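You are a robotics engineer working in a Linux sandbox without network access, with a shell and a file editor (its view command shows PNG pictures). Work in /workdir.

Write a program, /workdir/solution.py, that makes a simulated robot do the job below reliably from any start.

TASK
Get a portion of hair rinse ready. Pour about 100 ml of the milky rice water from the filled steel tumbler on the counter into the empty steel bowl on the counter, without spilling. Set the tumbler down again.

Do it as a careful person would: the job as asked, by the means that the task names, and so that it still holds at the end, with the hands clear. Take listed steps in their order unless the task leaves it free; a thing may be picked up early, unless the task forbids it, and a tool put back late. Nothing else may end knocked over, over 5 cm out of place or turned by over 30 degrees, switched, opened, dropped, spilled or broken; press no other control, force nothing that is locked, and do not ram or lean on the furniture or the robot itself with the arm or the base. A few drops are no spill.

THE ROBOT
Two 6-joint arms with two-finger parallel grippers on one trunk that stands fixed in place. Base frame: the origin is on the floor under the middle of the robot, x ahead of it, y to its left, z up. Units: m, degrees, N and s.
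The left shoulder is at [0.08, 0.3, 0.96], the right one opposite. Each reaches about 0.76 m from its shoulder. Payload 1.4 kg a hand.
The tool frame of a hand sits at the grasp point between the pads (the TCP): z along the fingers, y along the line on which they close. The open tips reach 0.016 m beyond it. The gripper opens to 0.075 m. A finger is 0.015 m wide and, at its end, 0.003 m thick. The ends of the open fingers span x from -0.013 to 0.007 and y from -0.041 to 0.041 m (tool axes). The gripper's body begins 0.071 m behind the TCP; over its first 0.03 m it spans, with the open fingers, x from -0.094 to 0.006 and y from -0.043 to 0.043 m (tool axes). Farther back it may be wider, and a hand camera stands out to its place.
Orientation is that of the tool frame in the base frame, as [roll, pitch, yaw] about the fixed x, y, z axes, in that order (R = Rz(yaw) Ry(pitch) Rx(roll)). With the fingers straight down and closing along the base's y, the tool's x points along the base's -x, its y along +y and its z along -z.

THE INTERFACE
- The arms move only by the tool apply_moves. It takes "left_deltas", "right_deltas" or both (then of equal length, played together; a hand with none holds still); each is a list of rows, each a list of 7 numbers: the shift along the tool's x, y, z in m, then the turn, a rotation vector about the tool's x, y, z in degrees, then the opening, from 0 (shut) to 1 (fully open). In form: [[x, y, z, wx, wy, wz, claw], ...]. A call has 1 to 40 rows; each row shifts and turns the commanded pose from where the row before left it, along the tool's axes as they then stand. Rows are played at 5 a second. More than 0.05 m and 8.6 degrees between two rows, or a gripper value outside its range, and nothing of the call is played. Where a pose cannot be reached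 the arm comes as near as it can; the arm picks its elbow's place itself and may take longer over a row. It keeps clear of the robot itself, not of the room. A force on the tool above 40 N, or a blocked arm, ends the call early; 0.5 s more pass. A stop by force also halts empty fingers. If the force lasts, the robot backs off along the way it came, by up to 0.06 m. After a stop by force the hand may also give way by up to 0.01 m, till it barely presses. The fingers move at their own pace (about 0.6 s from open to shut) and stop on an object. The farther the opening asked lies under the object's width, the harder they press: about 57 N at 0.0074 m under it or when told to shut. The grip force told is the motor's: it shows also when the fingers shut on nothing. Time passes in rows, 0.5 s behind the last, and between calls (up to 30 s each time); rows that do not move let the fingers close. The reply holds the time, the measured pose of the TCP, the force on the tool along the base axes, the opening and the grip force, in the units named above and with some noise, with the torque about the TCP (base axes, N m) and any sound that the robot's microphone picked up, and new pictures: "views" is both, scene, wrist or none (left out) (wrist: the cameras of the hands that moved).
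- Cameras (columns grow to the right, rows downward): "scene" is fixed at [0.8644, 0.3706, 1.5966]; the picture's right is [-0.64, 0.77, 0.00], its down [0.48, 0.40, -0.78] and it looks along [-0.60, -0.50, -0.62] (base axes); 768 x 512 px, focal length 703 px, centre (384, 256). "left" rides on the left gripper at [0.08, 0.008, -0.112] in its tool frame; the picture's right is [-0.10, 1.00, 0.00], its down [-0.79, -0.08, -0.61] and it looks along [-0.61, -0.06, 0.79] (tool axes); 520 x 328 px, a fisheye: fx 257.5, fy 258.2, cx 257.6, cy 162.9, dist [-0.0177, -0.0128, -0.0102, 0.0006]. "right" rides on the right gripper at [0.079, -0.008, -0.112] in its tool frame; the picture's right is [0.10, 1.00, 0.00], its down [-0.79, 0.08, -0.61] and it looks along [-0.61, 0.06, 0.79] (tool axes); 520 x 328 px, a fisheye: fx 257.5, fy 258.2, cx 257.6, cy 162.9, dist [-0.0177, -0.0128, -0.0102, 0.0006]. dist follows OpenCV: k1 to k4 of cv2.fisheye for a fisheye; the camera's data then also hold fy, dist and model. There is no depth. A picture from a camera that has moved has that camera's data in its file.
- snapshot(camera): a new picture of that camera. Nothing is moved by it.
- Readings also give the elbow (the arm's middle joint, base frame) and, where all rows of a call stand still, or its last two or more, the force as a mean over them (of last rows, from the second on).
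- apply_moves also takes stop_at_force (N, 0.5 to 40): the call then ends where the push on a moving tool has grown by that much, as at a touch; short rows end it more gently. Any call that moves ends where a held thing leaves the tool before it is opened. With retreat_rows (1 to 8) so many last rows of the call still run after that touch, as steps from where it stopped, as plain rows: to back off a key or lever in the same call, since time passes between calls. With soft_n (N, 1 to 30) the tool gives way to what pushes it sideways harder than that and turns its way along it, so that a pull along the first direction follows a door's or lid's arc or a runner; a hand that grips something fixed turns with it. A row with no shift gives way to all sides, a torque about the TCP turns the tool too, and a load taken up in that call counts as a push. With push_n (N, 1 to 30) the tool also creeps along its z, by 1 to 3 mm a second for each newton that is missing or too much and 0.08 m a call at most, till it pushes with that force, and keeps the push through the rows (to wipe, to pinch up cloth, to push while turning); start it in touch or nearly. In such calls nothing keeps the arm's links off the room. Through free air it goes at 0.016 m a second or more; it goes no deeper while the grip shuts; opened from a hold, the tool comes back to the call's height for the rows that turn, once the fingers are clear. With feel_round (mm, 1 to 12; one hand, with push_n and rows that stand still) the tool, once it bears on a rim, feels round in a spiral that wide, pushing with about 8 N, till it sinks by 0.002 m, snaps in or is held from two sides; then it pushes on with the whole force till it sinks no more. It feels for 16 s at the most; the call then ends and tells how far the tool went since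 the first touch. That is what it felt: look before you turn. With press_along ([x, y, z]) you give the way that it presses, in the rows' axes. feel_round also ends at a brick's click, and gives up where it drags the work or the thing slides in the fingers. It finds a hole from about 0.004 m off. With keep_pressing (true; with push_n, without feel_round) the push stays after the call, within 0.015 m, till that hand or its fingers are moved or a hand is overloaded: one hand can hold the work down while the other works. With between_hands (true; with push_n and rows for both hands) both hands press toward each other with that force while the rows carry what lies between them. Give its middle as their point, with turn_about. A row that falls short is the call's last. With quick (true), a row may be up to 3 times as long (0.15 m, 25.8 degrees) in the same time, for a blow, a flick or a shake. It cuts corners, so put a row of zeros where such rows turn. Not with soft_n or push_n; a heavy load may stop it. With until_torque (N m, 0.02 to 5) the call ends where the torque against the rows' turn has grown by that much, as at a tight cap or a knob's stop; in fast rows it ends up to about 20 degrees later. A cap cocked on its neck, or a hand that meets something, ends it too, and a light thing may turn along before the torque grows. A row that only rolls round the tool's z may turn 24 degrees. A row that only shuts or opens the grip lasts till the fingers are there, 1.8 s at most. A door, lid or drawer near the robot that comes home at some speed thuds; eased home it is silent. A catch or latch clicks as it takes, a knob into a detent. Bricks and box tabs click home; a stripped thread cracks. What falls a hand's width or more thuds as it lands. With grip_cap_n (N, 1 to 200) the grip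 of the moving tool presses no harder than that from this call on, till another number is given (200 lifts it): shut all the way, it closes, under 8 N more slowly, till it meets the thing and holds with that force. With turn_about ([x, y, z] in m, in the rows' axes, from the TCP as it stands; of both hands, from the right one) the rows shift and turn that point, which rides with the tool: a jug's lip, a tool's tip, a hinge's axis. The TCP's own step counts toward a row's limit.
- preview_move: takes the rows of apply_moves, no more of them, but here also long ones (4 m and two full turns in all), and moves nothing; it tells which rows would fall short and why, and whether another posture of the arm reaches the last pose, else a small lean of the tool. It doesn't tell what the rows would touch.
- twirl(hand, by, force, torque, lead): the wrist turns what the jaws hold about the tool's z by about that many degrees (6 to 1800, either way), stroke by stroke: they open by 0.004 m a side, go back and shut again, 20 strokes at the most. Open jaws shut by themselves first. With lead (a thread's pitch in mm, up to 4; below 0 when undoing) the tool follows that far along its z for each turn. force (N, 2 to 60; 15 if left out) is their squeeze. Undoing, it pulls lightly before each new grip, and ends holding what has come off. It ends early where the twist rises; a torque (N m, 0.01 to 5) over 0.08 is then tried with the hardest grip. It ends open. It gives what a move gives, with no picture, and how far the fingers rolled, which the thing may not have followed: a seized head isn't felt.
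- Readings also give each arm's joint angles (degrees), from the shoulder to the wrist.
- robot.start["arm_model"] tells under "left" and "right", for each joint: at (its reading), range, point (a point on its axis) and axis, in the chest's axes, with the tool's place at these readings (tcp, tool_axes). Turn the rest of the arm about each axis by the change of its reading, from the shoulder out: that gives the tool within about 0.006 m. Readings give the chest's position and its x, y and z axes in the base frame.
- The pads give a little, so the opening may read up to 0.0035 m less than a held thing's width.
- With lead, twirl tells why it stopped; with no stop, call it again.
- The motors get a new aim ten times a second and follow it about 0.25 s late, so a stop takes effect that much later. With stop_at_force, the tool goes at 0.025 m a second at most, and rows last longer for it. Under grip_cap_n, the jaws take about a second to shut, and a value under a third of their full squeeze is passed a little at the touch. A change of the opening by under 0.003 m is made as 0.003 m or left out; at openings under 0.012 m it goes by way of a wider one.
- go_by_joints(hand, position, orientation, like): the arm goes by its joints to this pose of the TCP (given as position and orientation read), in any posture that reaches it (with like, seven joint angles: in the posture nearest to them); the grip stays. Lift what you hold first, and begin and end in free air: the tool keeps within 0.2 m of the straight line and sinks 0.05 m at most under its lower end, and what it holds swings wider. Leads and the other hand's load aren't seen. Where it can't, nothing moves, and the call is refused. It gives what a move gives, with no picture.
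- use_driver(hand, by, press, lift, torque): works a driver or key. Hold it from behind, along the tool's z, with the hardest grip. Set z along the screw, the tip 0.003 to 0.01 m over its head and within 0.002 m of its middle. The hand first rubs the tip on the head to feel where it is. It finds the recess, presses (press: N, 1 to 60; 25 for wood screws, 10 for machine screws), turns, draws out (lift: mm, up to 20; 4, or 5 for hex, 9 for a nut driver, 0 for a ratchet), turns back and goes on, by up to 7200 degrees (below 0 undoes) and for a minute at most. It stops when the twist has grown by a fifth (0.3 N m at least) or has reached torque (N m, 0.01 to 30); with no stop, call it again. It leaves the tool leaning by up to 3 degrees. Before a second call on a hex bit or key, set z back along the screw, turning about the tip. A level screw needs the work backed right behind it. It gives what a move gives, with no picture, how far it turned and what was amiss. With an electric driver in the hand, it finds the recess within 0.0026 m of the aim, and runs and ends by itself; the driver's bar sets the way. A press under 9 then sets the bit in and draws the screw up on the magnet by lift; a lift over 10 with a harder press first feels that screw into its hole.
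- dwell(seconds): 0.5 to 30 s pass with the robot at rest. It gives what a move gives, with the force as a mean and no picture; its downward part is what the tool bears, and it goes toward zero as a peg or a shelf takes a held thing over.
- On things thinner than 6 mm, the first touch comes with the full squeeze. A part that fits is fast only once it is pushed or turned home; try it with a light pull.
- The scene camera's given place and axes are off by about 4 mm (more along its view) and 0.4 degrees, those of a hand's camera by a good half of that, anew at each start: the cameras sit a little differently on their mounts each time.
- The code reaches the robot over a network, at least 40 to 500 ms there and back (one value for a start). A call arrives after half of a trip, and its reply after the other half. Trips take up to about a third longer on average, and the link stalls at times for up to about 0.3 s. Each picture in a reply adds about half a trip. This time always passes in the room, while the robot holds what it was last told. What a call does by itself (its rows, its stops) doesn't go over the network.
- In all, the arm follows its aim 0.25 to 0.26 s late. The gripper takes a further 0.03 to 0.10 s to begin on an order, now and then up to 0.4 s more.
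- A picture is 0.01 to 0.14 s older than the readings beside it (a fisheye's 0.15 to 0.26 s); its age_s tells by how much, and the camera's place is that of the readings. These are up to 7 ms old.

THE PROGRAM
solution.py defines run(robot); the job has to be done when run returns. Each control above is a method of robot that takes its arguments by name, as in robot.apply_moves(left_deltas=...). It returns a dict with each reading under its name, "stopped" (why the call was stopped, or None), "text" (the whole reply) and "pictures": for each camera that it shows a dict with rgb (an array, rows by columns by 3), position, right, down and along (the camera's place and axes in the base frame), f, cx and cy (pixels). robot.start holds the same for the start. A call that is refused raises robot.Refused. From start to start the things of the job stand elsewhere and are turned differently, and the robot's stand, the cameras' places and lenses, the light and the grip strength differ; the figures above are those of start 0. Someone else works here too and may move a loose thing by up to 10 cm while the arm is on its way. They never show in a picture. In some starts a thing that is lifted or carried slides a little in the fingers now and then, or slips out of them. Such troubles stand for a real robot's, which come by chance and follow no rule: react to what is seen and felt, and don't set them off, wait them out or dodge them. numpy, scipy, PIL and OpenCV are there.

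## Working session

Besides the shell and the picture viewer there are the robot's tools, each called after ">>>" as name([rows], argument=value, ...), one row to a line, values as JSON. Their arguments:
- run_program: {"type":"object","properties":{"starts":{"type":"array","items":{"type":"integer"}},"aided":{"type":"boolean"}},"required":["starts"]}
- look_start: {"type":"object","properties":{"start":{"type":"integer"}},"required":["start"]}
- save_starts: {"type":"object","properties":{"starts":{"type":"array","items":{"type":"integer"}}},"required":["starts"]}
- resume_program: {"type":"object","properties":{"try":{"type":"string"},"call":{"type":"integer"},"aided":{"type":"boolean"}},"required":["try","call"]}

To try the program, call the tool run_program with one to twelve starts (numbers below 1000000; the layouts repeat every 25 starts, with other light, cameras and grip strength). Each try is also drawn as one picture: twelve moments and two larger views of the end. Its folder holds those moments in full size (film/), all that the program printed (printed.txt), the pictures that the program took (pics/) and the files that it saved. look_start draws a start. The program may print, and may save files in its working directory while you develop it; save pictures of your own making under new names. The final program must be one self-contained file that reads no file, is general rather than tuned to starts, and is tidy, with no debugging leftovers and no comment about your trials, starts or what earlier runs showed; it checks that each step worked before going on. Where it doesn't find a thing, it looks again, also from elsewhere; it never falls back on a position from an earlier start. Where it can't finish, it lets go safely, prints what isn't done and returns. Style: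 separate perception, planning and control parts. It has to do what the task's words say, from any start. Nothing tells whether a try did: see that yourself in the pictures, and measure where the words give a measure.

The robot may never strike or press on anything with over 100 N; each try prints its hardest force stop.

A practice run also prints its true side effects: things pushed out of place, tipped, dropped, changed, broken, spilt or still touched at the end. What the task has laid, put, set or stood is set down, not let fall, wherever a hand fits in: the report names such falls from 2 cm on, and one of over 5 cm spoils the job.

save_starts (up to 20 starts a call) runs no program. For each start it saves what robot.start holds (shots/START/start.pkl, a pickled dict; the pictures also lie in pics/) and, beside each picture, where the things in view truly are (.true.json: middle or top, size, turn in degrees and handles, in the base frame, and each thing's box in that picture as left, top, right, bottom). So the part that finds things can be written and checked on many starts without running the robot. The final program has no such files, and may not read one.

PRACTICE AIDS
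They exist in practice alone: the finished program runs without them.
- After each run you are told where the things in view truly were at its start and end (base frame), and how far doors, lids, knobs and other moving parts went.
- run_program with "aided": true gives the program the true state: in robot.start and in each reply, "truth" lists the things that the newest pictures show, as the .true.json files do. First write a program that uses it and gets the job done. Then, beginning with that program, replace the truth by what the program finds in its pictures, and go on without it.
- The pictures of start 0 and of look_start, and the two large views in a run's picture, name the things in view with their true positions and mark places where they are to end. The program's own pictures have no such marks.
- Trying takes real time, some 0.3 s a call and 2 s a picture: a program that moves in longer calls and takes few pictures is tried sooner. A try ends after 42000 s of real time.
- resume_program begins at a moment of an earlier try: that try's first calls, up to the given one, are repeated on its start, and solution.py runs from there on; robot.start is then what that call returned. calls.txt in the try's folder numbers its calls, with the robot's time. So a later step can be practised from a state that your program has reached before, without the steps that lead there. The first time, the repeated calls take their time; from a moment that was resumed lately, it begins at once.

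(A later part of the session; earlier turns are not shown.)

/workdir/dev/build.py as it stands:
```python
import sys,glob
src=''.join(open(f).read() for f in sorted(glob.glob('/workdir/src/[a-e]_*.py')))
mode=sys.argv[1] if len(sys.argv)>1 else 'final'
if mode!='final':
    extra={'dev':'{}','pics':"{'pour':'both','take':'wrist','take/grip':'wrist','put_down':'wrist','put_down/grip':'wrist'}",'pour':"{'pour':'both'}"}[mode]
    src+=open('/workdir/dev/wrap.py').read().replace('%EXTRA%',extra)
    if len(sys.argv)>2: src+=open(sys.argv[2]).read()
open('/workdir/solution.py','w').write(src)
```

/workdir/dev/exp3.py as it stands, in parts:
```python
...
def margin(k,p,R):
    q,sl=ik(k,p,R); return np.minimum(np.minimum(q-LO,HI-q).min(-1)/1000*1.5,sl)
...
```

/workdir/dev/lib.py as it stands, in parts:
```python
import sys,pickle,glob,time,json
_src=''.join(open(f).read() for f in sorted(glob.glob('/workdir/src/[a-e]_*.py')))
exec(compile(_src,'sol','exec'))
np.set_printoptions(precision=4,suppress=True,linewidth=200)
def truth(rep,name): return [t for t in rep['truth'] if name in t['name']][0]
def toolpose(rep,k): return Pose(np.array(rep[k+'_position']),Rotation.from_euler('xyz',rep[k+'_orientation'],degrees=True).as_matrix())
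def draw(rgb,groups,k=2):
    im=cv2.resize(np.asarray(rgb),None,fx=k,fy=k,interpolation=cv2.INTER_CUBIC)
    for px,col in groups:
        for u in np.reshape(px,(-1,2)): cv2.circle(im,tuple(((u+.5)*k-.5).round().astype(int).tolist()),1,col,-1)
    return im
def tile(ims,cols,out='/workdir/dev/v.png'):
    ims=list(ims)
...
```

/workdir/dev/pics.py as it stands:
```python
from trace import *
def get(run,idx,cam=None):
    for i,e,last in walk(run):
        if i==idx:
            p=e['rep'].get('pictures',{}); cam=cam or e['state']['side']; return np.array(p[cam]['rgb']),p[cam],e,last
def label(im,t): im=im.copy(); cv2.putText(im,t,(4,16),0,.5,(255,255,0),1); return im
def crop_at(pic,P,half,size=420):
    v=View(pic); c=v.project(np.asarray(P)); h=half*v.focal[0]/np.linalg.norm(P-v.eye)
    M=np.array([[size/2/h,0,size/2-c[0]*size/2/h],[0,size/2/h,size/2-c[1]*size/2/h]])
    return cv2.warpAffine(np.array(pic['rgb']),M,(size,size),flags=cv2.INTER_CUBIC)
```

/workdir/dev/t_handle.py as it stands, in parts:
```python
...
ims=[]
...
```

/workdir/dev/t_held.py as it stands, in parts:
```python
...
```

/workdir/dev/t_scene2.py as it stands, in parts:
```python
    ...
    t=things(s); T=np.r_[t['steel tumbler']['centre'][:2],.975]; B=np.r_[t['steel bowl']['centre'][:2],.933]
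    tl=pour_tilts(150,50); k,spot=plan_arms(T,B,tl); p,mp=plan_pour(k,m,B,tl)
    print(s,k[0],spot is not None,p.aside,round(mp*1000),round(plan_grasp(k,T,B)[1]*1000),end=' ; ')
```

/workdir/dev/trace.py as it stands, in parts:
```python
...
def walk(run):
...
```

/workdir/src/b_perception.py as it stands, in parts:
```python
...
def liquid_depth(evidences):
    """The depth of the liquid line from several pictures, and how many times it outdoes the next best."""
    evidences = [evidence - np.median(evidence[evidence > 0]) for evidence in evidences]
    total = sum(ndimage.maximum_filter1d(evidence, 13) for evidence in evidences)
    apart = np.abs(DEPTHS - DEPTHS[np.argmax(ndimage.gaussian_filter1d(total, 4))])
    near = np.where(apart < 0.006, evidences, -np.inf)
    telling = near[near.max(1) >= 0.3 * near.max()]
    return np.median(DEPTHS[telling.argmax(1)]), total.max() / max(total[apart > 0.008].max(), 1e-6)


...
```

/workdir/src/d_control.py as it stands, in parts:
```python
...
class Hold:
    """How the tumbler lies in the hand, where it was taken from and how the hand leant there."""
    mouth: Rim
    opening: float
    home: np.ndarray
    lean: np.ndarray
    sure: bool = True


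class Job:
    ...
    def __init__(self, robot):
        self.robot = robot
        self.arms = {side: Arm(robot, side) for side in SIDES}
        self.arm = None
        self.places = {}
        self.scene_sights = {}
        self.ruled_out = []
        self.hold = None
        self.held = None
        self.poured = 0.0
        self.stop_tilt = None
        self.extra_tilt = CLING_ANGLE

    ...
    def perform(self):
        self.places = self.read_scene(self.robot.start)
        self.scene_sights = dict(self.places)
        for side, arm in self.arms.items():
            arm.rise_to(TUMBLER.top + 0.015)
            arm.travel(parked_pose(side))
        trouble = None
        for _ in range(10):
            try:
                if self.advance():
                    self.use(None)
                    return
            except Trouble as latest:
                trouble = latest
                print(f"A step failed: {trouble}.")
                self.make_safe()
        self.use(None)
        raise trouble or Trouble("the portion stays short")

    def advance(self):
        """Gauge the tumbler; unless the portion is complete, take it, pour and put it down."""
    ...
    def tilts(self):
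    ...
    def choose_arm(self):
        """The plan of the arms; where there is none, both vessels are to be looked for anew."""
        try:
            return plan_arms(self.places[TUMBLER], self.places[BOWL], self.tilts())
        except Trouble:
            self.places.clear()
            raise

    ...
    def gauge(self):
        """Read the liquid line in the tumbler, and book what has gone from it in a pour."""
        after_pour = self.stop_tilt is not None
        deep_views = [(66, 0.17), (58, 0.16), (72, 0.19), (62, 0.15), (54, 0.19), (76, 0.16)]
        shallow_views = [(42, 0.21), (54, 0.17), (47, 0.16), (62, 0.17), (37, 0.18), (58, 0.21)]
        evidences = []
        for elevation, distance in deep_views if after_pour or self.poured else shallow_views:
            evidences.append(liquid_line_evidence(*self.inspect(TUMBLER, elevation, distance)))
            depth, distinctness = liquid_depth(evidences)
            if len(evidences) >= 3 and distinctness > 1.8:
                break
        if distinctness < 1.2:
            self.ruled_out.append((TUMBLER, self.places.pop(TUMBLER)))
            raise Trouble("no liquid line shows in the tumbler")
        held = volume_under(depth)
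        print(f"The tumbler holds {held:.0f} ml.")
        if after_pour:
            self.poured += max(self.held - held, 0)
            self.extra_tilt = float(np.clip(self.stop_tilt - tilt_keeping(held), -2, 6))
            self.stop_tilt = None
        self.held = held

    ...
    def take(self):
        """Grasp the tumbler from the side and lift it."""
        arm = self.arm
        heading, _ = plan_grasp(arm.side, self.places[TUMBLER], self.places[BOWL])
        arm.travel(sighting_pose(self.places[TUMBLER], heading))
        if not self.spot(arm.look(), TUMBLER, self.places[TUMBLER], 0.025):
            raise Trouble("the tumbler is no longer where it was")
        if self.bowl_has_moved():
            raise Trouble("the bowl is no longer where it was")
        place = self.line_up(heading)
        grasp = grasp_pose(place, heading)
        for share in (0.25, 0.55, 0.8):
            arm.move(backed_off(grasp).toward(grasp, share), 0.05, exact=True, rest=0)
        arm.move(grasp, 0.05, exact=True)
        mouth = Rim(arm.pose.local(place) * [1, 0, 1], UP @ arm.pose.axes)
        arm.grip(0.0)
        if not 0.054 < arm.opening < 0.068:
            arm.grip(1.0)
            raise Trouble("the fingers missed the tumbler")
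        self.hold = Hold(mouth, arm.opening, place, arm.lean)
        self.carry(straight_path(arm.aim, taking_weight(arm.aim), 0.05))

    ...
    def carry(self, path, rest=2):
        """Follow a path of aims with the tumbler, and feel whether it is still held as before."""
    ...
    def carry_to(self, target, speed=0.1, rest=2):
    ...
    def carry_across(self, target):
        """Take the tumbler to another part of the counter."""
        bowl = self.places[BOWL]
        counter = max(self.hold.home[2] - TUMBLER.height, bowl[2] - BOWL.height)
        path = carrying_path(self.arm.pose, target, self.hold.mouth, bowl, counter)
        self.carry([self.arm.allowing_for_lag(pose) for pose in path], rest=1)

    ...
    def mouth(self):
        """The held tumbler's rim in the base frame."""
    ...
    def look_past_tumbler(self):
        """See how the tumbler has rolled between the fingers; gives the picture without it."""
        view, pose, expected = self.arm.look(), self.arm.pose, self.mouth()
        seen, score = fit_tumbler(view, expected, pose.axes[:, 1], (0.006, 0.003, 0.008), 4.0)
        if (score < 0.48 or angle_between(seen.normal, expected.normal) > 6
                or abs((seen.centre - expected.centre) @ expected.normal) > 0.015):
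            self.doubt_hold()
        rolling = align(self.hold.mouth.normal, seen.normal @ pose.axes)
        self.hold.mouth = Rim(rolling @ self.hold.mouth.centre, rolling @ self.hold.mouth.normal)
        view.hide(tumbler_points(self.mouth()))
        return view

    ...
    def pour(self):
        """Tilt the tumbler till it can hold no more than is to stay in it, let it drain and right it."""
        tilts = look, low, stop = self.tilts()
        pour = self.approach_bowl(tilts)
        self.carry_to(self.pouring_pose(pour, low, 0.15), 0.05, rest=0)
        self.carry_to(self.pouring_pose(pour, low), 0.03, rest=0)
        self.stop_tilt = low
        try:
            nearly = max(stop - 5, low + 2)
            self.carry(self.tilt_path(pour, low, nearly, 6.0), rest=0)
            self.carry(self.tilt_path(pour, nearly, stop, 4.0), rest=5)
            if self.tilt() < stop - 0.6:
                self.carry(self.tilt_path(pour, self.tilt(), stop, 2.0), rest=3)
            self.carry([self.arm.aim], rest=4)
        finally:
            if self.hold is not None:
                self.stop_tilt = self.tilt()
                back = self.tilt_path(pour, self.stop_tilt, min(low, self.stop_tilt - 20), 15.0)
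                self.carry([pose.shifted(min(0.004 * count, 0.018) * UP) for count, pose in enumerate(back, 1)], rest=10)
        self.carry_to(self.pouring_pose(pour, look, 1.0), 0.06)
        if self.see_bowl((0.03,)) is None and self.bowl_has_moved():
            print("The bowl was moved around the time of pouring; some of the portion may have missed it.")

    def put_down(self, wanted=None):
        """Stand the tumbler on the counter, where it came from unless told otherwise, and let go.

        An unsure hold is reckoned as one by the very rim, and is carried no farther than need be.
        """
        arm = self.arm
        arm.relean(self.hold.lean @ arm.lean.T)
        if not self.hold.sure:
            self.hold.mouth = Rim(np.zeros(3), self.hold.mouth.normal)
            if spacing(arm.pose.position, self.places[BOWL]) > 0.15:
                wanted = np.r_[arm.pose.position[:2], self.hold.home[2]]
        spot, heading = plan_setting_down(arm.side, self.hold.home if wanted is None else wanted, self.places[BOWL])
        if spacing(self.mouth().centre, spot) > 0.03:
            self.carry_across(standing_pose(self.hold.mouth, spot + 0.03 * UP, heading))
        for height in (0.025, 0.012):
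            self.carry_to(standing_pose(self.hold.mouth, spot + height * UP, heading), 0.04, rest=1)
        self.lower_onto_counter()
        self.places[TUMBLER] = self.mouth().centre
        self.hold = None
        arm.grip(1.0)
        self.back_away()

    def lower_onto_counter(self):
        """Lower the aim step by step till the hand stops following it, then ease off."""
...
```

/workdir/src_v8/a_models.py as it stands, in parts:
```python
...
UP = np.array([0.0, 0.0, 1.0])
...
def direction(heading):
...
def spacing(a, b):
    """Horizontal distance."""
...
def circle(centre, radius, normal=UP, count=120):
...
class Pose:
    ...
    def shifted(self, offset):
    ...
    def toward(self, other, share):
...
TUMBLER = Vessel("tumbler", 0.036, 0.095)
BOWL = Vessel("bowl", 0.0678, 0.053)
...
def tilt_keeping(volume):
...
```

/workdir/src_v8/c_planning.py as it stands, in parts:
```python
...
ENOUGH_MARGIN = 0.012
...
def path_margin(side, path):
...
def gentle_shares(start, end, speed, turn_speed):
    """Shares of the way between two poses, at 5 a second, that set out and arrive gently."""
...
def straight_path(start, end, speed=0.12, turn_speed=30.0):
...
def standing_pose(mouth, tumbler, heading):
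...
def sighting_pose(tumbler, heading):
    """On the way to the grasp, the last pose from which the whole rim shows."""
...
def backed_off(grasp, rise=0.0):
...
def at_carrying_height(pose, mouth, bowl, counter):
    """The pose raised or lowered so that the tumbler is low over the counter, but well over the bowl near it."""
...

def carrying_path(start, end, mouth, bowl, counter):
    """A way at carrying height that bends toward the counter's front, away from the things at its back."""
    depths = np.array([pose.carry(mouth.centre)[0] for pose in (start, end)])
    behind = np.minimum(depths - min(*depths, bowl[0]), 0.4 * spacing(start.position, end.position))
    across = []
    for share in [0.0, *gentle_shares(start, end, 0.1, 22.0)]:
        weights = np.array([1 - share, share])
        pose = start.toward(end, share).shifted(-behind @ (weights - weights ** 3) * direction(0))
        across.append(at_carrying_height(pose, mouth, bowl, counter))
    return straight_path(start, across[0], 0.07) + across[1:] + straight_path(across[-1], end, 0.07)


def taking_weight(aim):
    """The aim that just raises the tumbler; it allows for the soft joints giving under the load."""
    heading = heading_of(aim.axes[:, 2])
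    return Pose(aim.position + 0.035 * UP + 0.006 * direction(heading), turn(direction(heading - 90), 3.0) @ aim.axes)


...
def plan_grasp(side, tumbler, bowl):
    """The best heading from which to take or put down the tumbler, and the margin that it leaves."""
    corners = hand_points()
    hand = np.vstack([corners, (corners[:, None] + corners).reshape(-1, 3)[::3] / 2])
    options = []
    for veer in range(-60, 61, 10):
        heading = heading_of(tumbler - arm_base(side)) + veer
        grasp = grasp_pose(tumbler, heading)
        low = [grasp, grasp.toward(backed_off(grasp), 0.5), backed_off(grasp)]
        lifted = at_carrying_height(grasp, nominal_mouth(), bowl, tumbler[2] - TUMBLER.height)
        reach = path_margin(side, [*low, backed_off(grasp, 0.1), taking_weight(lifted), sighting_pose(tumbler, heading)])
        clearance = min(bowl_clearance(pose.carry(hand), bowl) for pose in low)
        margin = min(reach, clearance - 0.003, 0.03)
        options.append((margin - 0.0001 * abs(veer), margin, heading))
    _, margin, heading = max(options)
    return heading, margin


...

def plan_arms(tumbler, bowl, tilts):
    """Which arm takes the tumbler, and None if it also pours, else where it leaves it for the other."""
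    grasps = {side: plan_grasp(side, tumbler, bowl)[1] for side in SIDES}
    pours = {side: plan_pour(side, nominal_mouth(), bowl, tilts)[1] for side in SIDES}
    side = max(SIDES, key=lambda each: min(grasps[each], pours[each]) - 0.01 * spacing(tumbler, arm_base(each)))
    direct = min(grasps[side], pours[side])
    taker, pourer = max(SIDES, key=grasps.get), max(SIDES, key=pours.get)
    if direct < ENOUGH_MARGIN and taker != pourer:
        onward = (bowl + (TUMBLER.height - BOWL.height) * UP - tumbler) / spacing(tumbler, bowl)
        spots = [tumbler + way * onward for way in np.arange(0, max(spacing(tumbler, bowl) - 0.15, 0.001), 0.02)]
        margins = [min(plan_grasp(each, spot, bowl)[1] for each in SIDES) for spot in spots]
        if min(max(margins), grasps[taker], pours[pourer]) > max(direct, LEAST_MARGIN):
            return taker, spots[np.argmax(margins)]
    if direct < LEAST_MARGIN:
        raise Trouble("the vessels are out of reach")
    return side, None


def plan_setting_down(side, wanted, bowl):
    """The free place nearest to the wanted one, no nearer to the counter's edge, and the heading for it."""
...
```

View /workdir/dev/v.png

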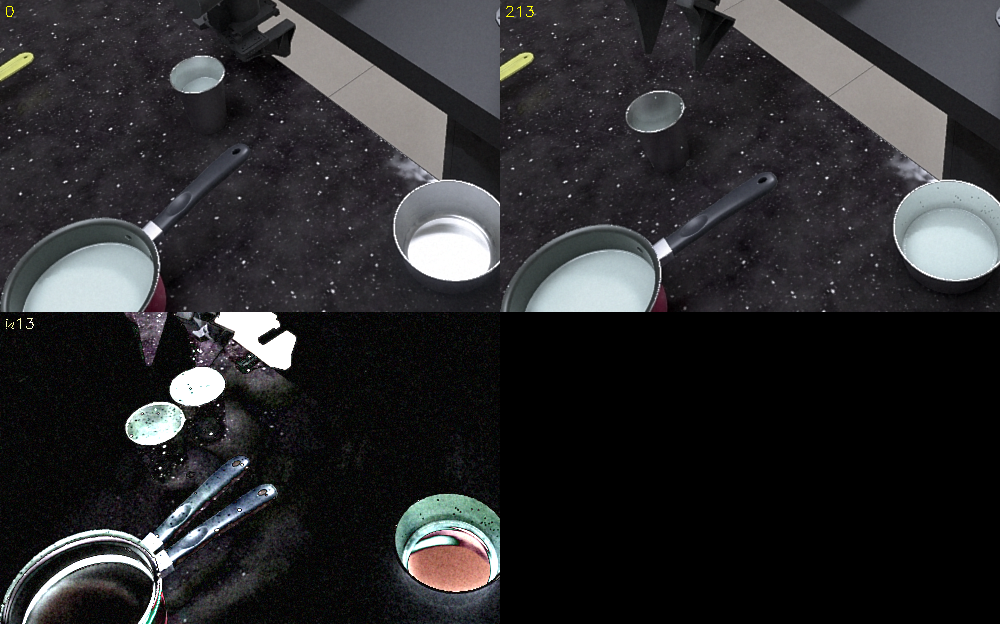

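```bash
cd /workdir/dev; cat > t_9b.py <<'EOF'
from pics import *
L=list(walk('014_start9'))
ims=[]
sc=[(i,e['rep']['pictures']['scene']) for i,e,l in L if 'scene' in e['rep'].get('pictures',{})]
print([i for i,p in sc])
for i,p in sc:
    im=np.clip(np.array(p['rgb'])[300:512,100:400]*1.5,0,255).astype(np.uint8); cv2.circle(im,(137,50),2,(255,0,0),-1); ims.append(label(im,str(i)))
tile(ims,4)
D=np.array([.552,-.225]); tip=np.r_[D+[-.054,.186],.955]; print('tip',tip)
for i,e,l in L:
    if i in(36,37,72,73,105,106,138,151,183,186,222,235):
        st=e['state']; P=Pose(st['aim'][0],st['lean'].T@st['aim'][1]); out=[]
        for r in e['kw']['right_deltas']:
            P=Pose(P.position+P.axes@np.array(r[:3]),P.axes@Rotation.from_rotvec(r[3:6],degrees=True).as_matrix())
            m=P.carry(st['mouth'][0]); out.append(m)
        out=np.array(out); k=np.argmin(np.abs(out[:,1]-tip[1])); print(i,len(out),'mouth when passing',out[k],'min spacing',spacing(out,tip).min().round(3))
EOF
python3 t_9b.py; ls ../runs/014_start9/film
```

```text
[0, 27, 63, 96, 129, 174, 213]
tip [ 0.498 -0.039  0.955]
36 27 mouth when passing [ 0.4656 -0.0467  1.026 ] min spacing 0.033
37 28 mouth when passing [ 0.4655 -0.0337  1.0175] min spacing 0.033
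72 28 mouth when passing [ 0.4185 -0.041   1.0272] min spacing 0.077
73 30 mouth when passing [ 0.4164 -0.0368  1.0183] min spacing 0.077
105 28 mouth when passing [ 0.4232 -0.0388  1.0282] min spacing 0.069
106 30 mouth when passing [ 0.4225 -0.0346  1.0186] min spacing 0.068
138 29 mouth when passing [ 0.4358 -0.0464  1.0324] min spacing 0.059
151 29 mouth when passing [ 0.4336 -0.0367  1.0269] min spacing 0.058
183 29 mouth when passing [ 0.4385 -0.0459  1.0246] min spacing 0.056
186 29 mouth when passing [ 0.4408 -0.0466  1.0116] min spacing 0.054
222 29 mouth when passing [ 0.4498 -0.0406  1.0238] min spacing 0.042
235 29 mouth when passing [ 0.4551 -0.0466  1.0241] min spacing 0.041
00_0s.png
01_27s.png
02_58s.png
03_78s.png
04_102s.png
05_127s.png
06_173s.png
07_217s.png
08_266s.png
09_339s.png
10_423s.png
11_515s.png
```

View /workdir/dev/v.png

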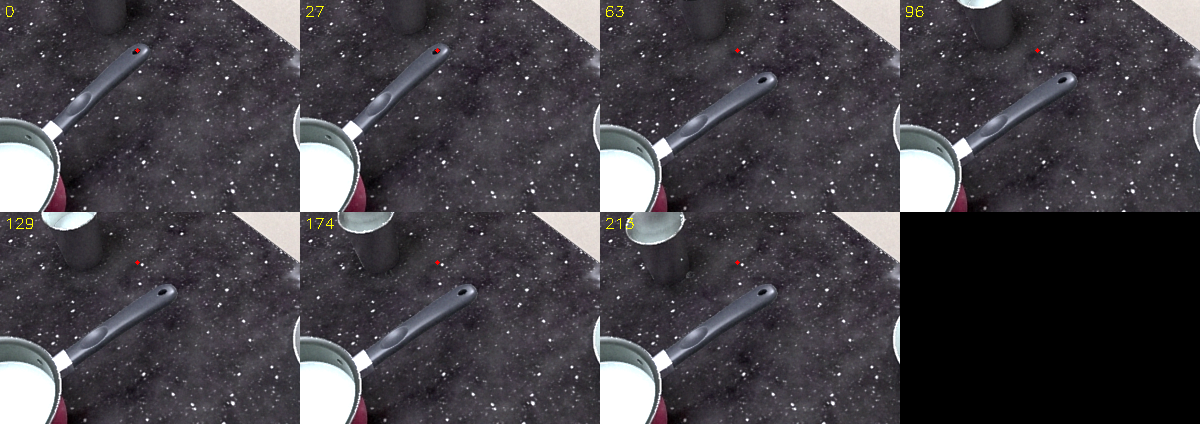

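```bash
cd /workdir/dev; python3 trace.py 014_start32 20 62 | grep -v lower_onto | cut -c1-200; python3 t_held.py '014_start9'
```

```text
20 66s inspect r [ 472 -156 1052] w74.9 Fz-2 T [0.518, -0.184, 0.928] 0 dB [6 4 3]
21 68s take r [ 457 -117 1040] w74.9 Fz1 T [0.518, -0.184, 0.928] 0 dB [6 4 3]
22 68s take r [ 457 -117 1040] w74.9 Fz1 T [0.518, -0.184, 0.928] 0 dB [6 4 3]
23 74s use r [ 290 -461 1098] w74.9 Fz-3 T [0.518, -0.184, 0.928] 0 dB [6 4 3]
24 78s inspect l [ 470  149 1051] w74.9 Fz-2 T [0.518, -0.184, 0.928] 0 dB [6 4 3]
25 78s inspect l [ 470  149 1051] w74.9 Fz-2 T [0.518, -0.184, 0.928] 0 dB [6 4 3]
26 82s inspect l [ 485  -80 1064] w74.9 Fz2 T [0.518, -0.184, 0.928] 0 dB [4 2 4]
27 82s inspect l [ 485  -80 1064] w74.9 Fz2 T [0.518, -0.184, 0.928] 0 dB [4 2 4]
28 91s inspect l [ 504 -152 1056] w74.9 Fz1 T [0.518, -0.184, 0.928] 0 dB [4 2 4]
29 91s inspect l [ 504 -152 1056] w74.9 Fz1 T [0.518, -0.184, 0.928] 0 dB [4 2 4]
30 98s inspect l [ 474  147 1049] w74.9 Fz1 T [0.518, -0.184, 0.928] 0 dB [4 2 4]
31 98s inspect l [ 474  147 1049] w74.9 Fz1 T [0.518, -0.184, 0.928] 0 dB [4 2 4]
32 103s inspect l [ 496 -154 1068] w74.9 Fz-4 T [0.518, -0.184, 0.928] 0 dB [ 2 -2  4]
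33 103s inspect l [ 496 -154 1068] w74.9 Fz-4 T [0.518, -0.184, 0.928] 0 dB [ 2 -2  4]
34 110s inspect l [ 475  149 1052] w74.9 Fz-3 T [0.518, -0.184, 0.928] 0 dB [ 2 -2  4]
35 110s inspect l [ 475  149 1052] w74.9 Fz-3 T [0.518, -0.184, 0.928] 0 dB [ 2 -2  4]
36 115s inspect l [ 492 -154 1068] w74.9 Fz-4 T [0.518, -0.184, 0.928] 0 dB [ 3 -1  4]
37 115s inspect l [ 492 -154 1068] w74.9 Fz-4 T [0.518, -0.184, 0.928] 0 dB [ 3 -1  4]
38 123s take l [ 478 -137 1037] w74.9 Fz-2 T [0.518, -0.184, 0.928] 0 dB [ 3 -1  4]
39 123s take l [ 478 -137 1037] w74.9 Fz-2 T [0.518, -0.184, 0.928] 0 dB [ 3 -1  4]
40 123s take/bowl_has_moved/scan_scene l [ 478 -137 1037] w74.9 Fz-2 T [0.518, -0.184, 0.928] 0 dB [ 3 -1  4]
41 127s take l [ 460 -144  940] w74.9 Fz2 T [0.518, -0.184, 0.928] 0 dB [ 3 -1  4]
42 127s take l [ 460 -144  940] w74.9 Fz2 T [0.518, -0.184, 0.928] 0 dB [ 3 -1  4]
43 131s take l [ 485 -132  908] w74.9 Fz2 T [0.518, -0.184, 0.928] 0 dB [ 3 -1  4]
44 131s take l [ 485 -132  908] w74.9 Fz2 T [0.518, -0.184, 0.928] 0 dB [ 3 -1  4]
45 134s take l [ 505 -149  923] w74.9 Fz-0 T [0.518, -0.184, 0.928] 0 dB [ 3 -1  4]
46 135s take l [ 514 -158  918] w74.9 Fz-1 T [0.518, -0.184, 0.928] 0 dB [ 3 -1  4]
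47 136s take l [ 526 -172  918] w74.9 Fz-1 T [0.518, -0.184, 0.928] 0 dB [ 3 -1  4]
48 138s take l [ 531 -180  919] w74.9 Fz-1 T [0.518, -0.184, 0.928] 0 dB [ 3 -1  4]
49 140s take/grip l [ 532 -180  919] w63.4 Fz-0 T [0.518, -0.184, 0.928] 0 dB [ 3 -1  4]
50 142s take l [ 529 -179  925] w63.4 Fz-2 tilt 1.3 true 2 dpos [-12  -3  12] dB [ 3 -1  4]
51 150s pour/approach_bowl l [ 479  230 1020] w63.4 Fz-2 tilt 2.5 true 2 dpos [-12  -3  20] dB [50 27  4]
52 154s pour/approach_bowl l [ 470  254 1021] w63.4 Fz-4 tilt 31.4 true 31 dpos [-9 -5 17] dB [50 27  4]
53 154s pour/approach_bowl/see_bowl l [ 470  254 1021] w63.4 Fz-4 tilt 31.4 true 31 dpos [-9 -5 17] dB [50 27  4]
54 158s pour/approach_bowl l [ 514  276 1010] w63.4 Fz-4 tilt 32.3 true 32 dpos [-8 -6 15] dB [-2 -5 13]
55 158s pour/approach_bowl/see_bowl l [ 514  276 1010] w63.4 Fz-4 tilt 32.3 true 32 dpos [-8 -6 15] dB [-2 -5 13]
56 161s pour/approach_bowl l [ 534  263 1004] w63.4 Fz-3 tilt 39.3 true 39 dpos [-7 -4 13] dB [-4 -6 13]
57 161s pour/approach_bowl/see_bowl l [ 534  263 1004] w63.4 Fz-3 tilt 39.3 true 39 dpos [-7 -4 13] dB [-4 -6 13]
58 164s pour l [558 219 998] w63.4 Fz-6 tilt 42.0 true 41 dpos [-8 -6 11] dB [-3 -4 10]
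59 166s pour l [564 209 994] w63.4 Fz-6 tilt 42.2 true 42 dpos [-8 -6 10] dB [-3 -4 10]
60 172s pour l [559 228 980] w63.4 Fz-1 tilt 68.8 true 68 dpos [-9 -6  4] dB [-3 -4 10]
61 175s pour l [558 228 978] w63.4 Fz-2 tilt 74.5 true 73 dpos [-9 -6  3] dB [-3 -4 10]
62 176s pour l [559 228 978] w63.4 Fz-1 tilt 75.1 true 74 dpos [-9 -6  3] dB [-3 -4 10]
014_start9 | 0.74 ax-3 r2 (off 0.71 ax-33) | 0.76 ax-3 r0 (off 0.74 ax-33) | 0.69 ax-3 r0 (off 0.66 ax-34) | 0.63 ax-15 r4 (off 0.47 ax-3) | 0.76 ax1 r1 (off 0.76 ax-29) | 0.76 ax1 r0 (off 0.76 ax-29) | 0.74 ax2 r1 (off 0.74 ax-28)
```

```bash
cd /workdir; cat dev/t_route.py; python3 - <<'EOF'
p='/workdir/src/c_planning.py'; s=open(p).read()
old=s[s.index('def carrying_path'):s.index('def taking_weight')]
new='''def carrying_path(side, start, end, mouth, bowl, counter, front):
    """A way at carrying height that bends away from the things at the counter's back, toward x = front."""
    depths = np.array([pose.carry(mouth.centre)[0] for pose in (start, end)])
    behind = np.minimum(depths - min(*depths, front), 0.4 * spacing(start.position, end.position))
    for bend in (1.0, 0.5, 0.0):
        across = []
        for share in [0.0, *gentle_shares(start, end, 0.1, 22.0)]:
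            weights = np.array([1 - share, share])
            pose = start.toward(end, share).shifted(-bend * behind @ (weights - weights ** 3) * direction(0))
            across.append(at_carrying_height(pose, mouth, bowl, counter))
        if path_margin(side, across) > min(ENOUGH_MARGIN, path_margin(side, [across[0], across[-1]]) - 0.002):
            break
    return straight_path(start, across[0], 0.07) + across[1:] + straight_path(across[-1], end, 0.07)


'''
s=s.replace(old,new)
s=s.replace('''def plan_arms(tumbler, bowl, tilts):
    """Which arm takes the tumbler, and None if it also pours, else where it leaves it for the other."""''','''def plan_arms(tumbler, bowl, tilts, enough):
    """Which arm takes the tumbler, and None if it also pours, else where it leaves it for the other.

    One arm does both if that leaves enough margin.
    """''')
s=s.replace("if direct < ENOUGH_MARGIN and taker != pourer:","if direct < enough and taker != pourer:")
open(p,'w').write(s)

p='/workdir/src/d_control.py'; s=open(p).read()
s=s.replace('''        self.ruled_out = []
        self.hold = None
''','''        self.ruled_out = []
        self.front = np.inf
        self.setbacks = 0
        self.home = None
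        self.hold = None
''')
s=s.replace('''        self.scene_sights = dict(self.places)
''','''        self.scene_sights = dict(self.places)
        self.front = min([place[0] for place in self.places.values()], default=np.inf)
''')
s=s.replace("for _ in range(10):\n            try:\n                if self.advance():","for _ in range(16):\n            try:\n                if self.advance():")
s=s.replace('''                trouble = latest
''','''                trouble = latest
                self.setbacks += 1
''')
s=s.replace("return plan_arms(self.places[TUMBLER], self.places[BOWL], self.tilts())","return plan_arms(self.places[TUMBLER], self.places[BOWL], self.tilts(),\n                             ENOUGH_MARGIN + 0.004 * self.setbacks)")
s=s.replace('''        counter = max(self.hold.home[2] - TUMBLER.height, bowl[2] - BOWL.height)
        path = carrying_path(self.arm.pose, target, self.hold.mouth, bowl, counter)
''','''        counter = max(self.home[2] - TUMBLER.height, bowl[2] - BOWL.height)
        self.front = min(self.front, bowl[0], self.home[0])
        path = carrying_path(self.arm.side, self.arm.pose, target, self.hold.mouth, bowl, counter, self.front)
''')
s=s.replace('''        self.hold = Hold(mouth, arm.opening, place, arm.lean)
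''','''        self.hold = Hold(mouth, arm.opening, arm.lean)
        near_home = self.home is not None and spacing(place, self.home) < 0.03
        self.home = np.r_[self.home[:2], place[2]] if near_home else place
''')
s=s.replace("self.hold.home","self.home")
s=s.replace('''    """How the tumbler lies in the hand, where it was taken from and how the hand leant there."""
    mouth: Rim
    opening: float
    home: np.ndarray
''','''    """How the tumbler lies in the hand, and how the hand leant when it took it."""
    mouth: Rim
    opening: float
''')
s=s.replace("self.extra_tilt = float(np.clip(self.stop_tilt - tilt_keeping(held), -2, 6))","self.extra_tilt = (self.extra_tilt + np.clip(self.stop_tilt - tilt_keeping(held), -3, 8)) / 2")
s=s.replace("@ expected.normal) > 0.015):","@ expected.normal) > 0.01):")
open(p,'w').write(s)
EOF
grep -n "home" src/d_control.py
```

```text
from lib import *
from layouts import things
tilts=pour_tilts(130,30); m=nominal_mouth()
for s in range(25):
    t=things(s); T=np.r_[t['steel tumbler']['centre'][:2],.975]; B=np.r_[t['steel bowl']['centre'][:2],.933]
    k,spot=plan_arms(T,B,tilts); legs=[]
    g=lambda k,p,z=0: standing_pose(m,p+z*UP,plan_grasp(k,p,B)[0])
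    if spot is not None: legs.append((k,g(k,T),g(k,spot,.03))); T=spot; k='left' if k=='right' else 'right'
    p,_=plan_pour(k,m,B,tilts); legs+=[(k,g(k,T),p.pose(m,B,0.,1.)),(k,p.pose(m,B,tilts[0],1.),g(k,T,.03))]
    o=f'{s}'
    for k,a,b in legs:
        path=carrying_path(a,b,m,B,.88); P=np.array([q.carry(m.centre) for q in path]); pts=[q.carry(laden_hand_points(m)) for q in path]
        v=np.diff(P,axis=0)*5; acc=np.linalg.norm(np.diff(v[:,:2],axis=0)*5,axis=1).max()
        o+=f" | {k[0]} n{len(path)} m{path_margin(k,[taking_weight(q) for q in path])*1000:.0f}/{path_margin(k,path)*1000:.0f} v{np.linalg.norm(v,axis=1).max():.2f} a{acc:.2f} bowl{min(bowl_clearance(x,B) for x in pts)*1000:.0f} low{np.mean([x[:,2].min()<.915 for x in pts]):.1f}"
        if s==9: o+=f" tip{min(spacing(x[x[:,2]<.975],np.array([.498,-.039,0])).min() if (x[:,2]<.975).any() else 1 for x in pts)*1000:.0f}"
    print(o)
111:        self.home = None
322:        near_home = self.home is not None and spacing(place, self.home) < 0.03
323:        self.home = np.r_[self.home[:2], place[2]] if near_home else place
353:        counter = max(self.home[2] - TUMBLER.height, bowl[2] - BOWL.height)
354:        self.front = min(self.front, bowl[0], self.home[0])
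413:                place[2] = max(place[2], self.home[2] - TUMBLER.height + BOWL.height)
485:                wanted = np.r_[arm.pose.position[:2], self.home[2]]
486:        spot, heading = plan_setting_down(arm.side, self.home if wanted is None else wanted, self.places[BOWL])
```

```bash
cd /workdir; python3 - <<'EOF'
p='/workdir/src/d_control.py'; s=open(p).read()
old=s[s.index("        spot, heading = plan_setting_down("):s.index("        self.lower_onto_counter()\n")]
new='''        self.home, heading = plan_setting_down(arm.side, self.home if wanted is None else wanted, self.places[BOWL])
        if spacing(self.mouth().centre, self.home) > 0.03:
            self.carry_across(standing_pose(self.hold.mouth, self.home + 0.03 * UP, heading))
        for height in (0.025, 0.012):
            self.carry_to(standing_pose(self.hold.mouth, self.home + height * UP, heading), 0.04, rest=1)
'''
s=s.replace(old,new)
open(p,'w').write(s)
EOF
cd dev; sed -i 's/plan_arms(T,B,tilts)/plan_arms(T,B,tilts,ENOUGH_MARGIN)/; s/carrying_path(a,b,m,B,.88)/carrying_path(k,a,b,m,B,.88,min(T[0],B[0]))/' t_route.py; python3 t_route.py; sed -i 's/plan_arms(T,B,tl)/plan_arms(T,B,tl,ENOUGH_MARGIN)/' t_scene2.py; python3 t_handle.py
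```

```text
0 | r n16 m65/61 v0.08 a0.15 bowl33 low0.2 | r n18 m72/66 v0.07 a0.08 bowl43 low0.1
1 | l n28 m65/57 v0.09 a0.09 bowl32 low0.1 | l n26 m72/64 v0.09 a0.09 bowl32 low0.0
2 | r n16 m76/84 v0.10 a0.15 bowl87 low1.0 | l n28 m62/69 v0.10 a0.09 bowl32 low0.2 | l n29 m59/66 v0.09 a0.08 bowl32 low0.2
3 | r n21 m51/46 v0.11 a0.09 bowl33 low0.6 | r n23 m55/49 v0.08 a0.08 bowl43 low0.7
4 | l n37 m52/58 v0.12 a0.06 bowl32 low0.4 | l n38 m48/55 v0.12 a0.06 bowl32 low0.4
5 | r n18 m55/50 v0.10 a0.16 bowl33 low0.4 | r n19 m59/53 v0.08 a0.14 bowl43 low0.6
6 | r n11 m87/96 v0.09 a0.17 bowl61 low0.7 | l n28 m49/57 v0.09 a0.08 bowl32 low0.1 | l n26 m49/57 v0.09 a0.08 bowl32 low0.0
7 | r n11 m79/75 v0.07 a0.17 bowl193 low1.0 | l n35 m66/73 v0.12 a0.06 bowl32 low0.4 | l n36 m62/70 v0.11 a0.06 bowl32 low0.4
8 | r n16 m53/63 v0.07 a0.14 bowl32 low0.2 | r n19 m49/60 v0.06 a0.06 bowl42 low0.1
9 | r n29 m61/60 v0.11 a0.09 bowl33 low0.6 tip48 | r n28 m49/60 v0.10 a0.10 bowl43 low0.7 tip42
10 | r n25 m19/29 v0.12 a0.10 bowl32 low0.6 | r n25 m28/38 v0.10 a0.09 bowl42 low0.6
11 | r n18 m101/98 v0.09 a0.12 bowl136 low1.0 | l n31 m60/67 v0.11 a0.07 bowl32 low0.3 | l n32 m56/63 v0.11 a0.07 bowl32 low0.3
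12 | l n36 m55/62 v0.11 a0.06 bowl32 low0.4 | l n37 m51/59 v0.11 a0.06 bowl33 low0.4
13 | l n27 m51/45 v0.09 a0.09 bowl32 low0.1 | l n25 m58/52 v0.09 a0.08 bowl32 low0.1
14 | l n35 m50/60 v0.11 a0.09 bowl32 low0.5 | l n36 m46/57 v0.10 a0.09 bowl37 low0.5
15 | r n16 m103/100 v0.10 a0.14 bowl136 low1.0 | l n31 m64/71 v0.11 a0.07 bowl32 low0.3 | l n32 m60/68 v0.11 a0.07 bowl32 low0.3
16 | r n15 m92/88 v0.08 a0.15 bowl33 low0.2 | r n19 m80/92 v0.07 a0.07 bowl43 low0.1
17 | r n25 m16/25 v0.11 a0.13 bowl32 low0.6 | r n26 m24/34 v0.09 a0.12 bowl42 low0.7
18 | r n26 m59/54 v0.11 a0.12 bowl33 low0.6 | r n24 m68/62 v0.11 a0.14 bowl43 low0.7
19 | r n20 m85/80 v0.11 a0.16 bowl33 low0.5 | r n20 m90/85 v0.09 a0.16 bowl43 low0.6
20 | r n18 m67/62 v0.11 a0.11 bowl33 low0.5 | r n19 m70/65 v0.09 a0.10 bowl43 low0.6
21 | l n32 m61/53 v0.11 a0.08 bowl32 low0.4 | l n33 m68/60 v0.11 a0.07 bowl32 low0.4
22 | r n11 m86/95 v0.09 a0.21 bowl63 low0.7 | l n28 m44/52 v0.10 a0.10 bowl32 low0.1 | l n27 m44/52 v0.09 a0.09 bowl32 low0.0
23 | r n27 m50/60 v0.11 a0.08 bowl32 low0.6 | r n25 m46/57 v0.10 a0.10 bowl42 low0.7
24 | r n28 m60/55 v0.11 a0.08 bowl33 low0.6 | r n27 m64/58 v0.10 a0.08 bowl43 low0.7
0 T [ 0.093 -0.109] B [0.058 0.054] tip x 0.175 edge 0.373
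1 T [0.066 0.107] B [0.081 0.26 ] tip x 0.175 edge 0.373
2 T [ 0.094 -0.02 ] B [0.074 0.31 ] tip x 0.175 edge 0.523
3 T [ 0.101 -0.148] B [0.095 0.136] tip x 0.175 edge 0.323
4 T [ 0.1   -0.112] B [0.104 0.215] tip x 0.175 edge 0.423
5 T [ 0.121 -0.101] B [0.241 0.081] tip x 0.175 edge 0.323
6 T [ 0.071 -0.161] B [0.081 0.061] tip x 0.175 edge 0.523
7 T [0.045 0.005] B [0.098 0.36 ] tip x 0.175 edge 0.473
8 T [0.052 0.04 ] B [0.072 0.188] tip x 0.175 edge 0.523
9 T [ 0.15  -0.131] B [0.072 0.252] tip x 0.175 edge 0.323
10 T [0.1   0.055] B [0.104 0.386] tip x 0.175 edge 0.423
11 T [ 0.063 -0.182] B [0.062 0.219] tip x 0.175 edge 0.523
12 T [ 0.039 -0.168] B [0.141 0.135] tip x 0.175 edge 0.473
13 T [0.038 0.17 ] B [0.078 0.335] tip x 0.175 edge 0.323
14 T [ 0.119 -0.027] B [0.307 0.222] tip x 0.175 edge 0.373
15 T [ 0.063 -0.249] B [0.071 0.132] tip x 0.175 edge 0.523
16 T [0.161 0.019] B [0.122 0.188] tip x 0.175 edge 0.323
17 T [ 0.258 -0.151] B [0.134 0.162] tip x 0.175 edge 0.373
18 T [ 0.182 -0.322] B [0.085 0.012] tip x 0.175 edge 0.373
19 T [ 0.26  -0.148] B [0.143 0.08 ] tip x 0.175 edge 0.323
20 T [ 0.088 -0.087] B [0.078 0.162] tip x 0.175 edge 0.373
21 T [0.081 0.053] B [0.07  0.318] tip x 0.175 edge 0.373
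22 T [0.183 0.044] B [0.149 0.266] tip x 0.175 edge 0.423
23 T [ 0.131 -0.069] B [0.093 0.291] tip x 0.175 edge 0.423
24 T [ 0.15 -0.31] B [0.18  0.083] tip x 0.175 edge 0.323
```

View /workdir/dev/v.png

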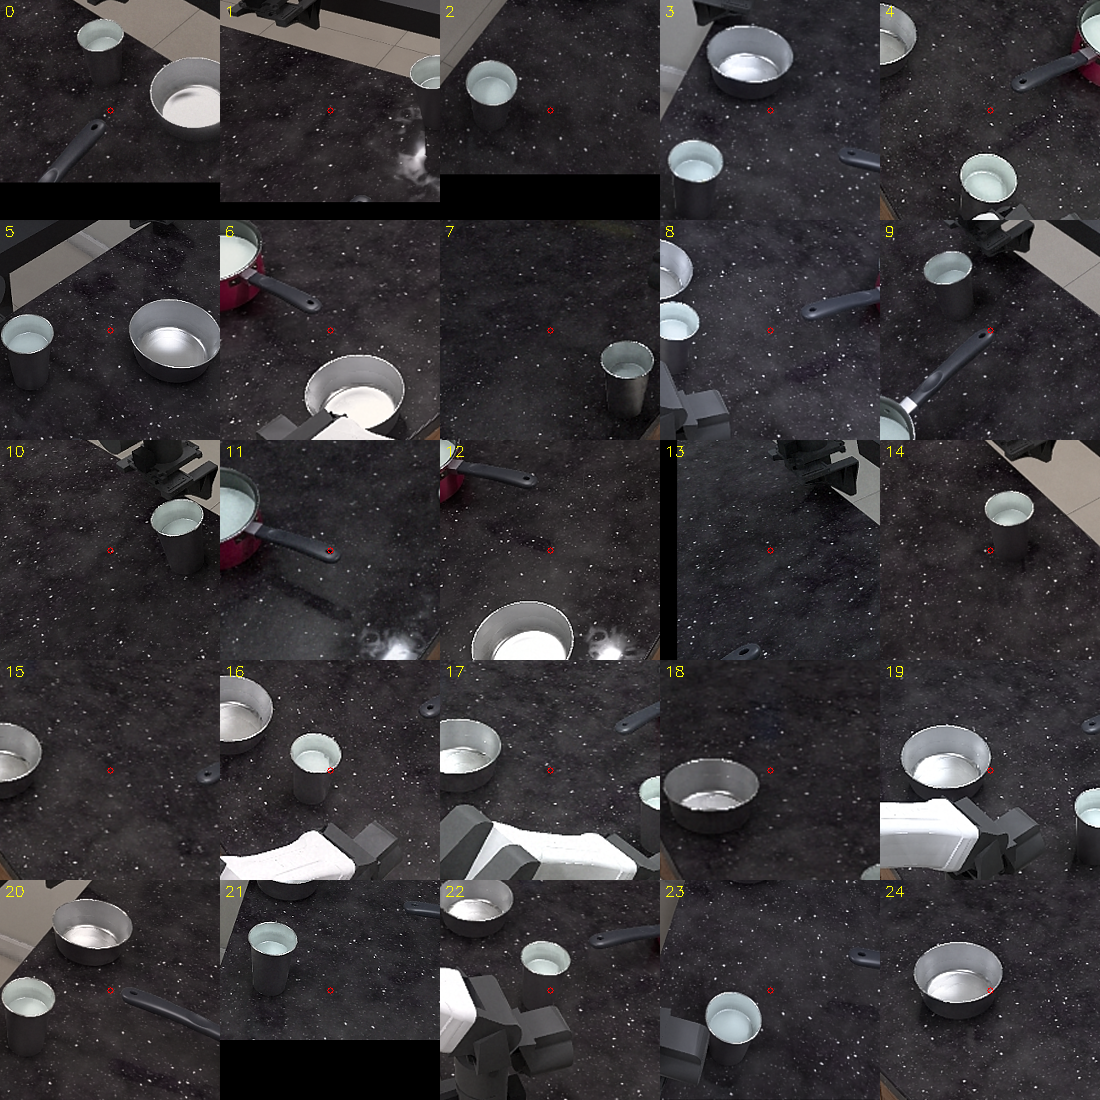

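```bash
cd /workdir; python3 - <<'EOF'
p='/workdir/src/b_perception.py'; s=open(p).read()
s=s.replace('''    evidences = [evidence - np.median(evidence[evidence > 0]) for evidence in evidences]
''','''    evidences = [evidence - np.median(evidence[evidence > 0]) for evidence in evidences if evidence.any()]
    if not evidences:
        return None, 0.0
''')
open(p,'w').write(s)
EOF
python3 dev/build.py final; awk 'length>120{print FILENAME": "FNR": "length}' solution.py; python3 -m pyflakes solution.py 2>&1 | head; python3 - <<'EOF'
import ast,re
src=open('/workdir/solution.py').read(); t=ast.parse(src)
names=[n.name for n in ast.walk(t) if isinstance(n,(ast.FunctionDef,ast.ClassDef))]+[x.id for n in t.body if isinstance(n,ast.Assign) for x in n.targets]
print([n for n in names if len(re.findall(r'\b'+n+r'\b',src))<2])
print(len(src.splitlines()))
for m in re.finditer(r'# =+\n# \w',src): print(repr(src[m.start()-6:m.start()]))
EOF
grep -n "#" solution.py | grep -v "====" 
```

```text
solution.py: 672: 121
solution.py: 1234: 121
python3.13: No module named pyflakes
[]
1286
'tion\n\n'
't])\n\n\n'
'one\n\n\n'
'[0]\n\n\n'
19:# Geometry and models
116:CAPACITY = 0.92e6  # millilitres that the tumbler takes for each cubic metre of its plain cone
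117:CLING_ANGLE = 1.7  # the liquid clings to the lip as if the tilt were so much less
175:# Perception
485:# Planning
766:# Control
882:    # ---- the job as a whole ----
968:    # ---- finding and gauging ----
1064:    # ---- handling the tumbler ----
```

```bash
cd /workdir; python3 - <<'EOF'
p='/workdir/src/c_planning.py'; s=open(p).read()
s=s.replace('''        reach = path_margin(side, [*low, backed_off(grasp, 0.1), taking_weight(lifted), sighting_pose(tumbler, heading)])
''','''        high = [backed_off(grasp, 0.1), taking_weight(lifted), sighting_pose(tumbler, heading)]
''').replace("margin = min(reach, clearance - 0.003, 0.03)","margin = min(path_margin(side, low + high), clearance - 0.003, 0.03)")
open(p,'w').write(s)
p='/workdir/src/d_control.py'; s=open(p).read()
s=s.replace('''                self.carry([pose.shifted(min(0.004 * count, 0.018) * UP) for count, pose in enumerate(back, 1)], rest=10)
''','''                rising = [pose.shifted(min(0.004 * count, 0.018) * UP) for count, pose in enumerate(back, 1)]
                self.carry(rising, rest=10)
''')
open(p,'w').write(s)
EOF
python3 dev/build.py dev; sed -n 860,1065p solution.py
```

```text
class Job:
    TOLERANCE = 10.0
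    SWEEP = [(0.5, 0.1), (0.5, -0.15), (0.5, 0.3), (0.5, -0.38), (0.64, 0.1), (0.64, -0.15)]

    def __init__(self, robot):
        self.robot = robot
        self.arms = {side: Arm(robot, side) for side in SIDES}
        self.arm = None
        self.places = {}
        self.scene_sights = {}
        self.ruled_out = []
        self.front = np.inf
        self.setbacks = 0
        self.home = None
        self.hold = None
        self.held = None
        self.poured = 0.0
        self.stop_tilt = None
        self.extra_tilt = CLING_ANGLE

    # ---- the job as a whole ----

    def perform(self):
        self.places = self.read_scene(self.robot.start)
        self.scene_sights = dict(self.places)
        self.front = min([place[0] for place in self.places.values()], default=np.inf)
        for side, arm in self.arms.items():
            arm.rise_to(TUMBLER.top + 0.015)
            arm.travel(parked_pose(side))
        trouble = None
        for _ in range(16):
            try:
                if self.advance():
                    self.use(None)
                    return
            except Trouble as latest:
                trouble = latest
                self.setbacks += 1
                print(f"A step failed: {trouble}.")
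                self.make_safe()
        self.use(None)
        raise trouble or Trouble("the portion stays short")

    def advance(self):
        """Gauge the tumbler; unless the portion is complete, take it, pour and put it down."""
        for vessel in (BOWL, TUMBLER):
            if vessel not in self.places:
                self.seek(vessel)
        if self.stop_tilt is not None:
            self.gauge()
        if self.poured > PORTION - self.TOLERANCE:
            return True
        self.use(self.choose_arm()[0])
        self.inspect(BOWL, 42, 0.27)
        if self.held is None:
            self.gauge()
        else:
            self.inspect(TUMBLER, 42, 0.21)
        if self.held < 5:
            raise Trouble("the tumbler is empty")
        side, handover = self.choose_arm()
        if side != self.arm.side:
            self.use(side)
            self.inspect(TUMBLER, 42, 0.21)
        self.take()
        if handover is None:
            self.pour()
        self.put_down(handover)
        return False

    def tilts(self):
        held = 1.3 * PORTION if self.held is None else self.held
        look, low, stop = pour_tilts(held, max(held - PORTION + self.poured, 0))
        return look, low, stop + self.extra_tilt

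    def choose_arm(self):
        """The plan of the arms; where there is none, both vessels are to be looked for anew."""
        try:
            return plan_arms(self.places[TUMBLER], self.places[BOWL], self.tilts(),
                             ENOUGH_MARGIN + 0.004 * self.setbacks)
        except Trouble:
            self.places.clear()
            raise

    def use(self, side):
        """Make this arm the working one, and park the other."""
        if self.arm is not None and self.arm.side != side:
            self.arm.travel(parked_pose(self.arm.side))
        self.arm = self.arms.get(side)

    def make_safe(self):
        """After trouble: the tumbler on the counter, the hand open and above the vessels."""
        for _ in range(4):
            try:
                if self.hold is not None:
                    self.put_down()
                elif self.arm is not None and self.arm.claw < 1:
                    self.arm.rise_to(TUMBLER.top + 0.06)
                    self.arm.grip(1.0)
                elif self.arm is not None and self.arm.pose.position[2] < TUMBLER.top + 0.02:
                    self.back_away()
                return
            except Trouble as trouble:
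                print(f"Getting clear failed: {trouble}.")
        raise Trouble("the hand cannot get clear")

    # ---- finding and gauging ----

    def scan_scene(self):
        return self.read_scene(self.robot.snapshot(camera="scene"))

    def read_scene(self, reply):
        """Where the fixed camera shows the vessels."""
        view = View(reply["pictures"]["scene"])
        shown = {}
        for vessel in (BOWL, TUMBLER):
            for place in scene_places(view, vessel):
                if any(other == vessel and spacing(place, sight) < 0.02 for other, sight in self.ruled_out):
                    continue
                if BOWL not in shown or not lies_within(view, place, shown[BOWL]):
                    shown[vessel] = place
                    break
        return shown

    def bowl_has_moved(self):
        """Whether the fixed camera shows the bowl at a new place, which is then noted."""
        sight = self.scan_scene().get(BOWL)
        if sight is None or spacing(sight, self.places[BOWL]) > 0.2:
            return False
        earlier = self.scene_sights.get(BOWL, self.places[BOWL])
        self.scene_sights[BOWL] = sight
        if spacing(sight, earlier) < 0.012 or spacing(sight, self.places[BOWL]) < 0.03:
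            return False
        self.places[BOWL] = sight
        return True

    def spot(self, view, vessel, near, span):
        """Find a vessel in a picture of the working hand, and note its place; gives its rim or None.

        A stretched arm hangs lower than it reads, so the rim may seem well above its true height.
        """
        for rim in find_rims(view, vessel, np.r_[near[:2], vessel.top + 0.008], span, rise=0.024, tip=6.0):
            if vessel is BOWL or BOWL not in self.places or not lies_within(view, rim.centre, self.places[BOWL]):
                self.places[vessel] = self.arm.level_by(rim)
                return rim
        return None

    def seek(self, vessel):
        """Find a vessel anew: with the fixed camera, else with a hand's, from one place after another."""
        last = self.places.pop(vessel, None)
        for x, y in ([] if last is None else [last[:2]]) + self.SWEEP:
            shown = self.scan_scene()
            if vessel in shown:
                self.places[vessel] = self.scene_sights[vessel] = shown[vessel]
                return
            target = np.array([x, y, vessel.top])
            self.use("left" if y > 0 else "right")
            self.arm.travel(viewpoint(self.arm.side, self.arm.camera, target, 50, 0.28))
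            if self.spot(self.arm.look(), vessel, target, 0.15):
                return
        self.ruled_out.clear()
        raise Trouble(f"the {vessel.name} is not to be seen standing on the counter")

    def inspect(self, vessel, elevation, distance):
        """Have a close look at a vessel from above; gives the picture and the rim in it."""
        side = self.arm.side
        for _ in range(4):
            self.use(side)
            expected = self.places[vessel]
            target = np.r_[expected[:2], vessel.top]
            self.arm.travel(viewpoint(side, self.arm.camera, target, elevation, distance))
            view = self.arm.look()
            rim = self.spot(view, vessel, target, 0.045) or self.spot(view, vessel, target, 0.13)
            if rim is None:
                self.ruled_out.append((vessel, expected))
                self.seek(vessel)
            elif spacing(self.places[vessel], expected) < 0.035:
                return view, rim
        raise Trouble(f"the {vessel.name} does not show where it is looked for")

    def gauge(self):
        """Read the liquid line in the tumbler, and book what has gone from it in a pour."""
        after_pour = self.stop_tilt is not None
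        deep_views = [(66, 0.17), (58, 0.16), (72, 0.19), (62, 0.15), (54, 0.19), (76, 0.16)]
        shallow_views = [(42, 0.21), (54, 0.17), (47, 0.16), (62, 0.17), (37, 0.18), (58, 0.21)]
        evidences = []
        for elevation, distance in deep_views if after_pour or self.poured else shallow_views:
            evidences.append(liquid_line_evidence(*self.inspect(TUMBLER, elevation, distance)))
            depth, distinctness = liquid_depth(evidences)
            if len(evidences) >= 3 and distinctness > 1.8:
                break
        if distinctness < 1.2:
            self.ruled_out.append((TUMBLER, self.places.pop(TUMBLER)))
            raise Trouble("no liquid line shows in the tumbler")
        held = volume_under(depth)
        print(f"The tumbler holds {held:.0f} ml.")
        if after_pour:
            self.poured += max(self.held - held, 0)
            self.extra_tilt = (self.extra_tilt + np.clip(self.stop_tilt - tilt_keeping(held), -3, 8)) / 2
            self.stop_tilt = None
        self.held = held

    # ---- handling the tumbler ----
```

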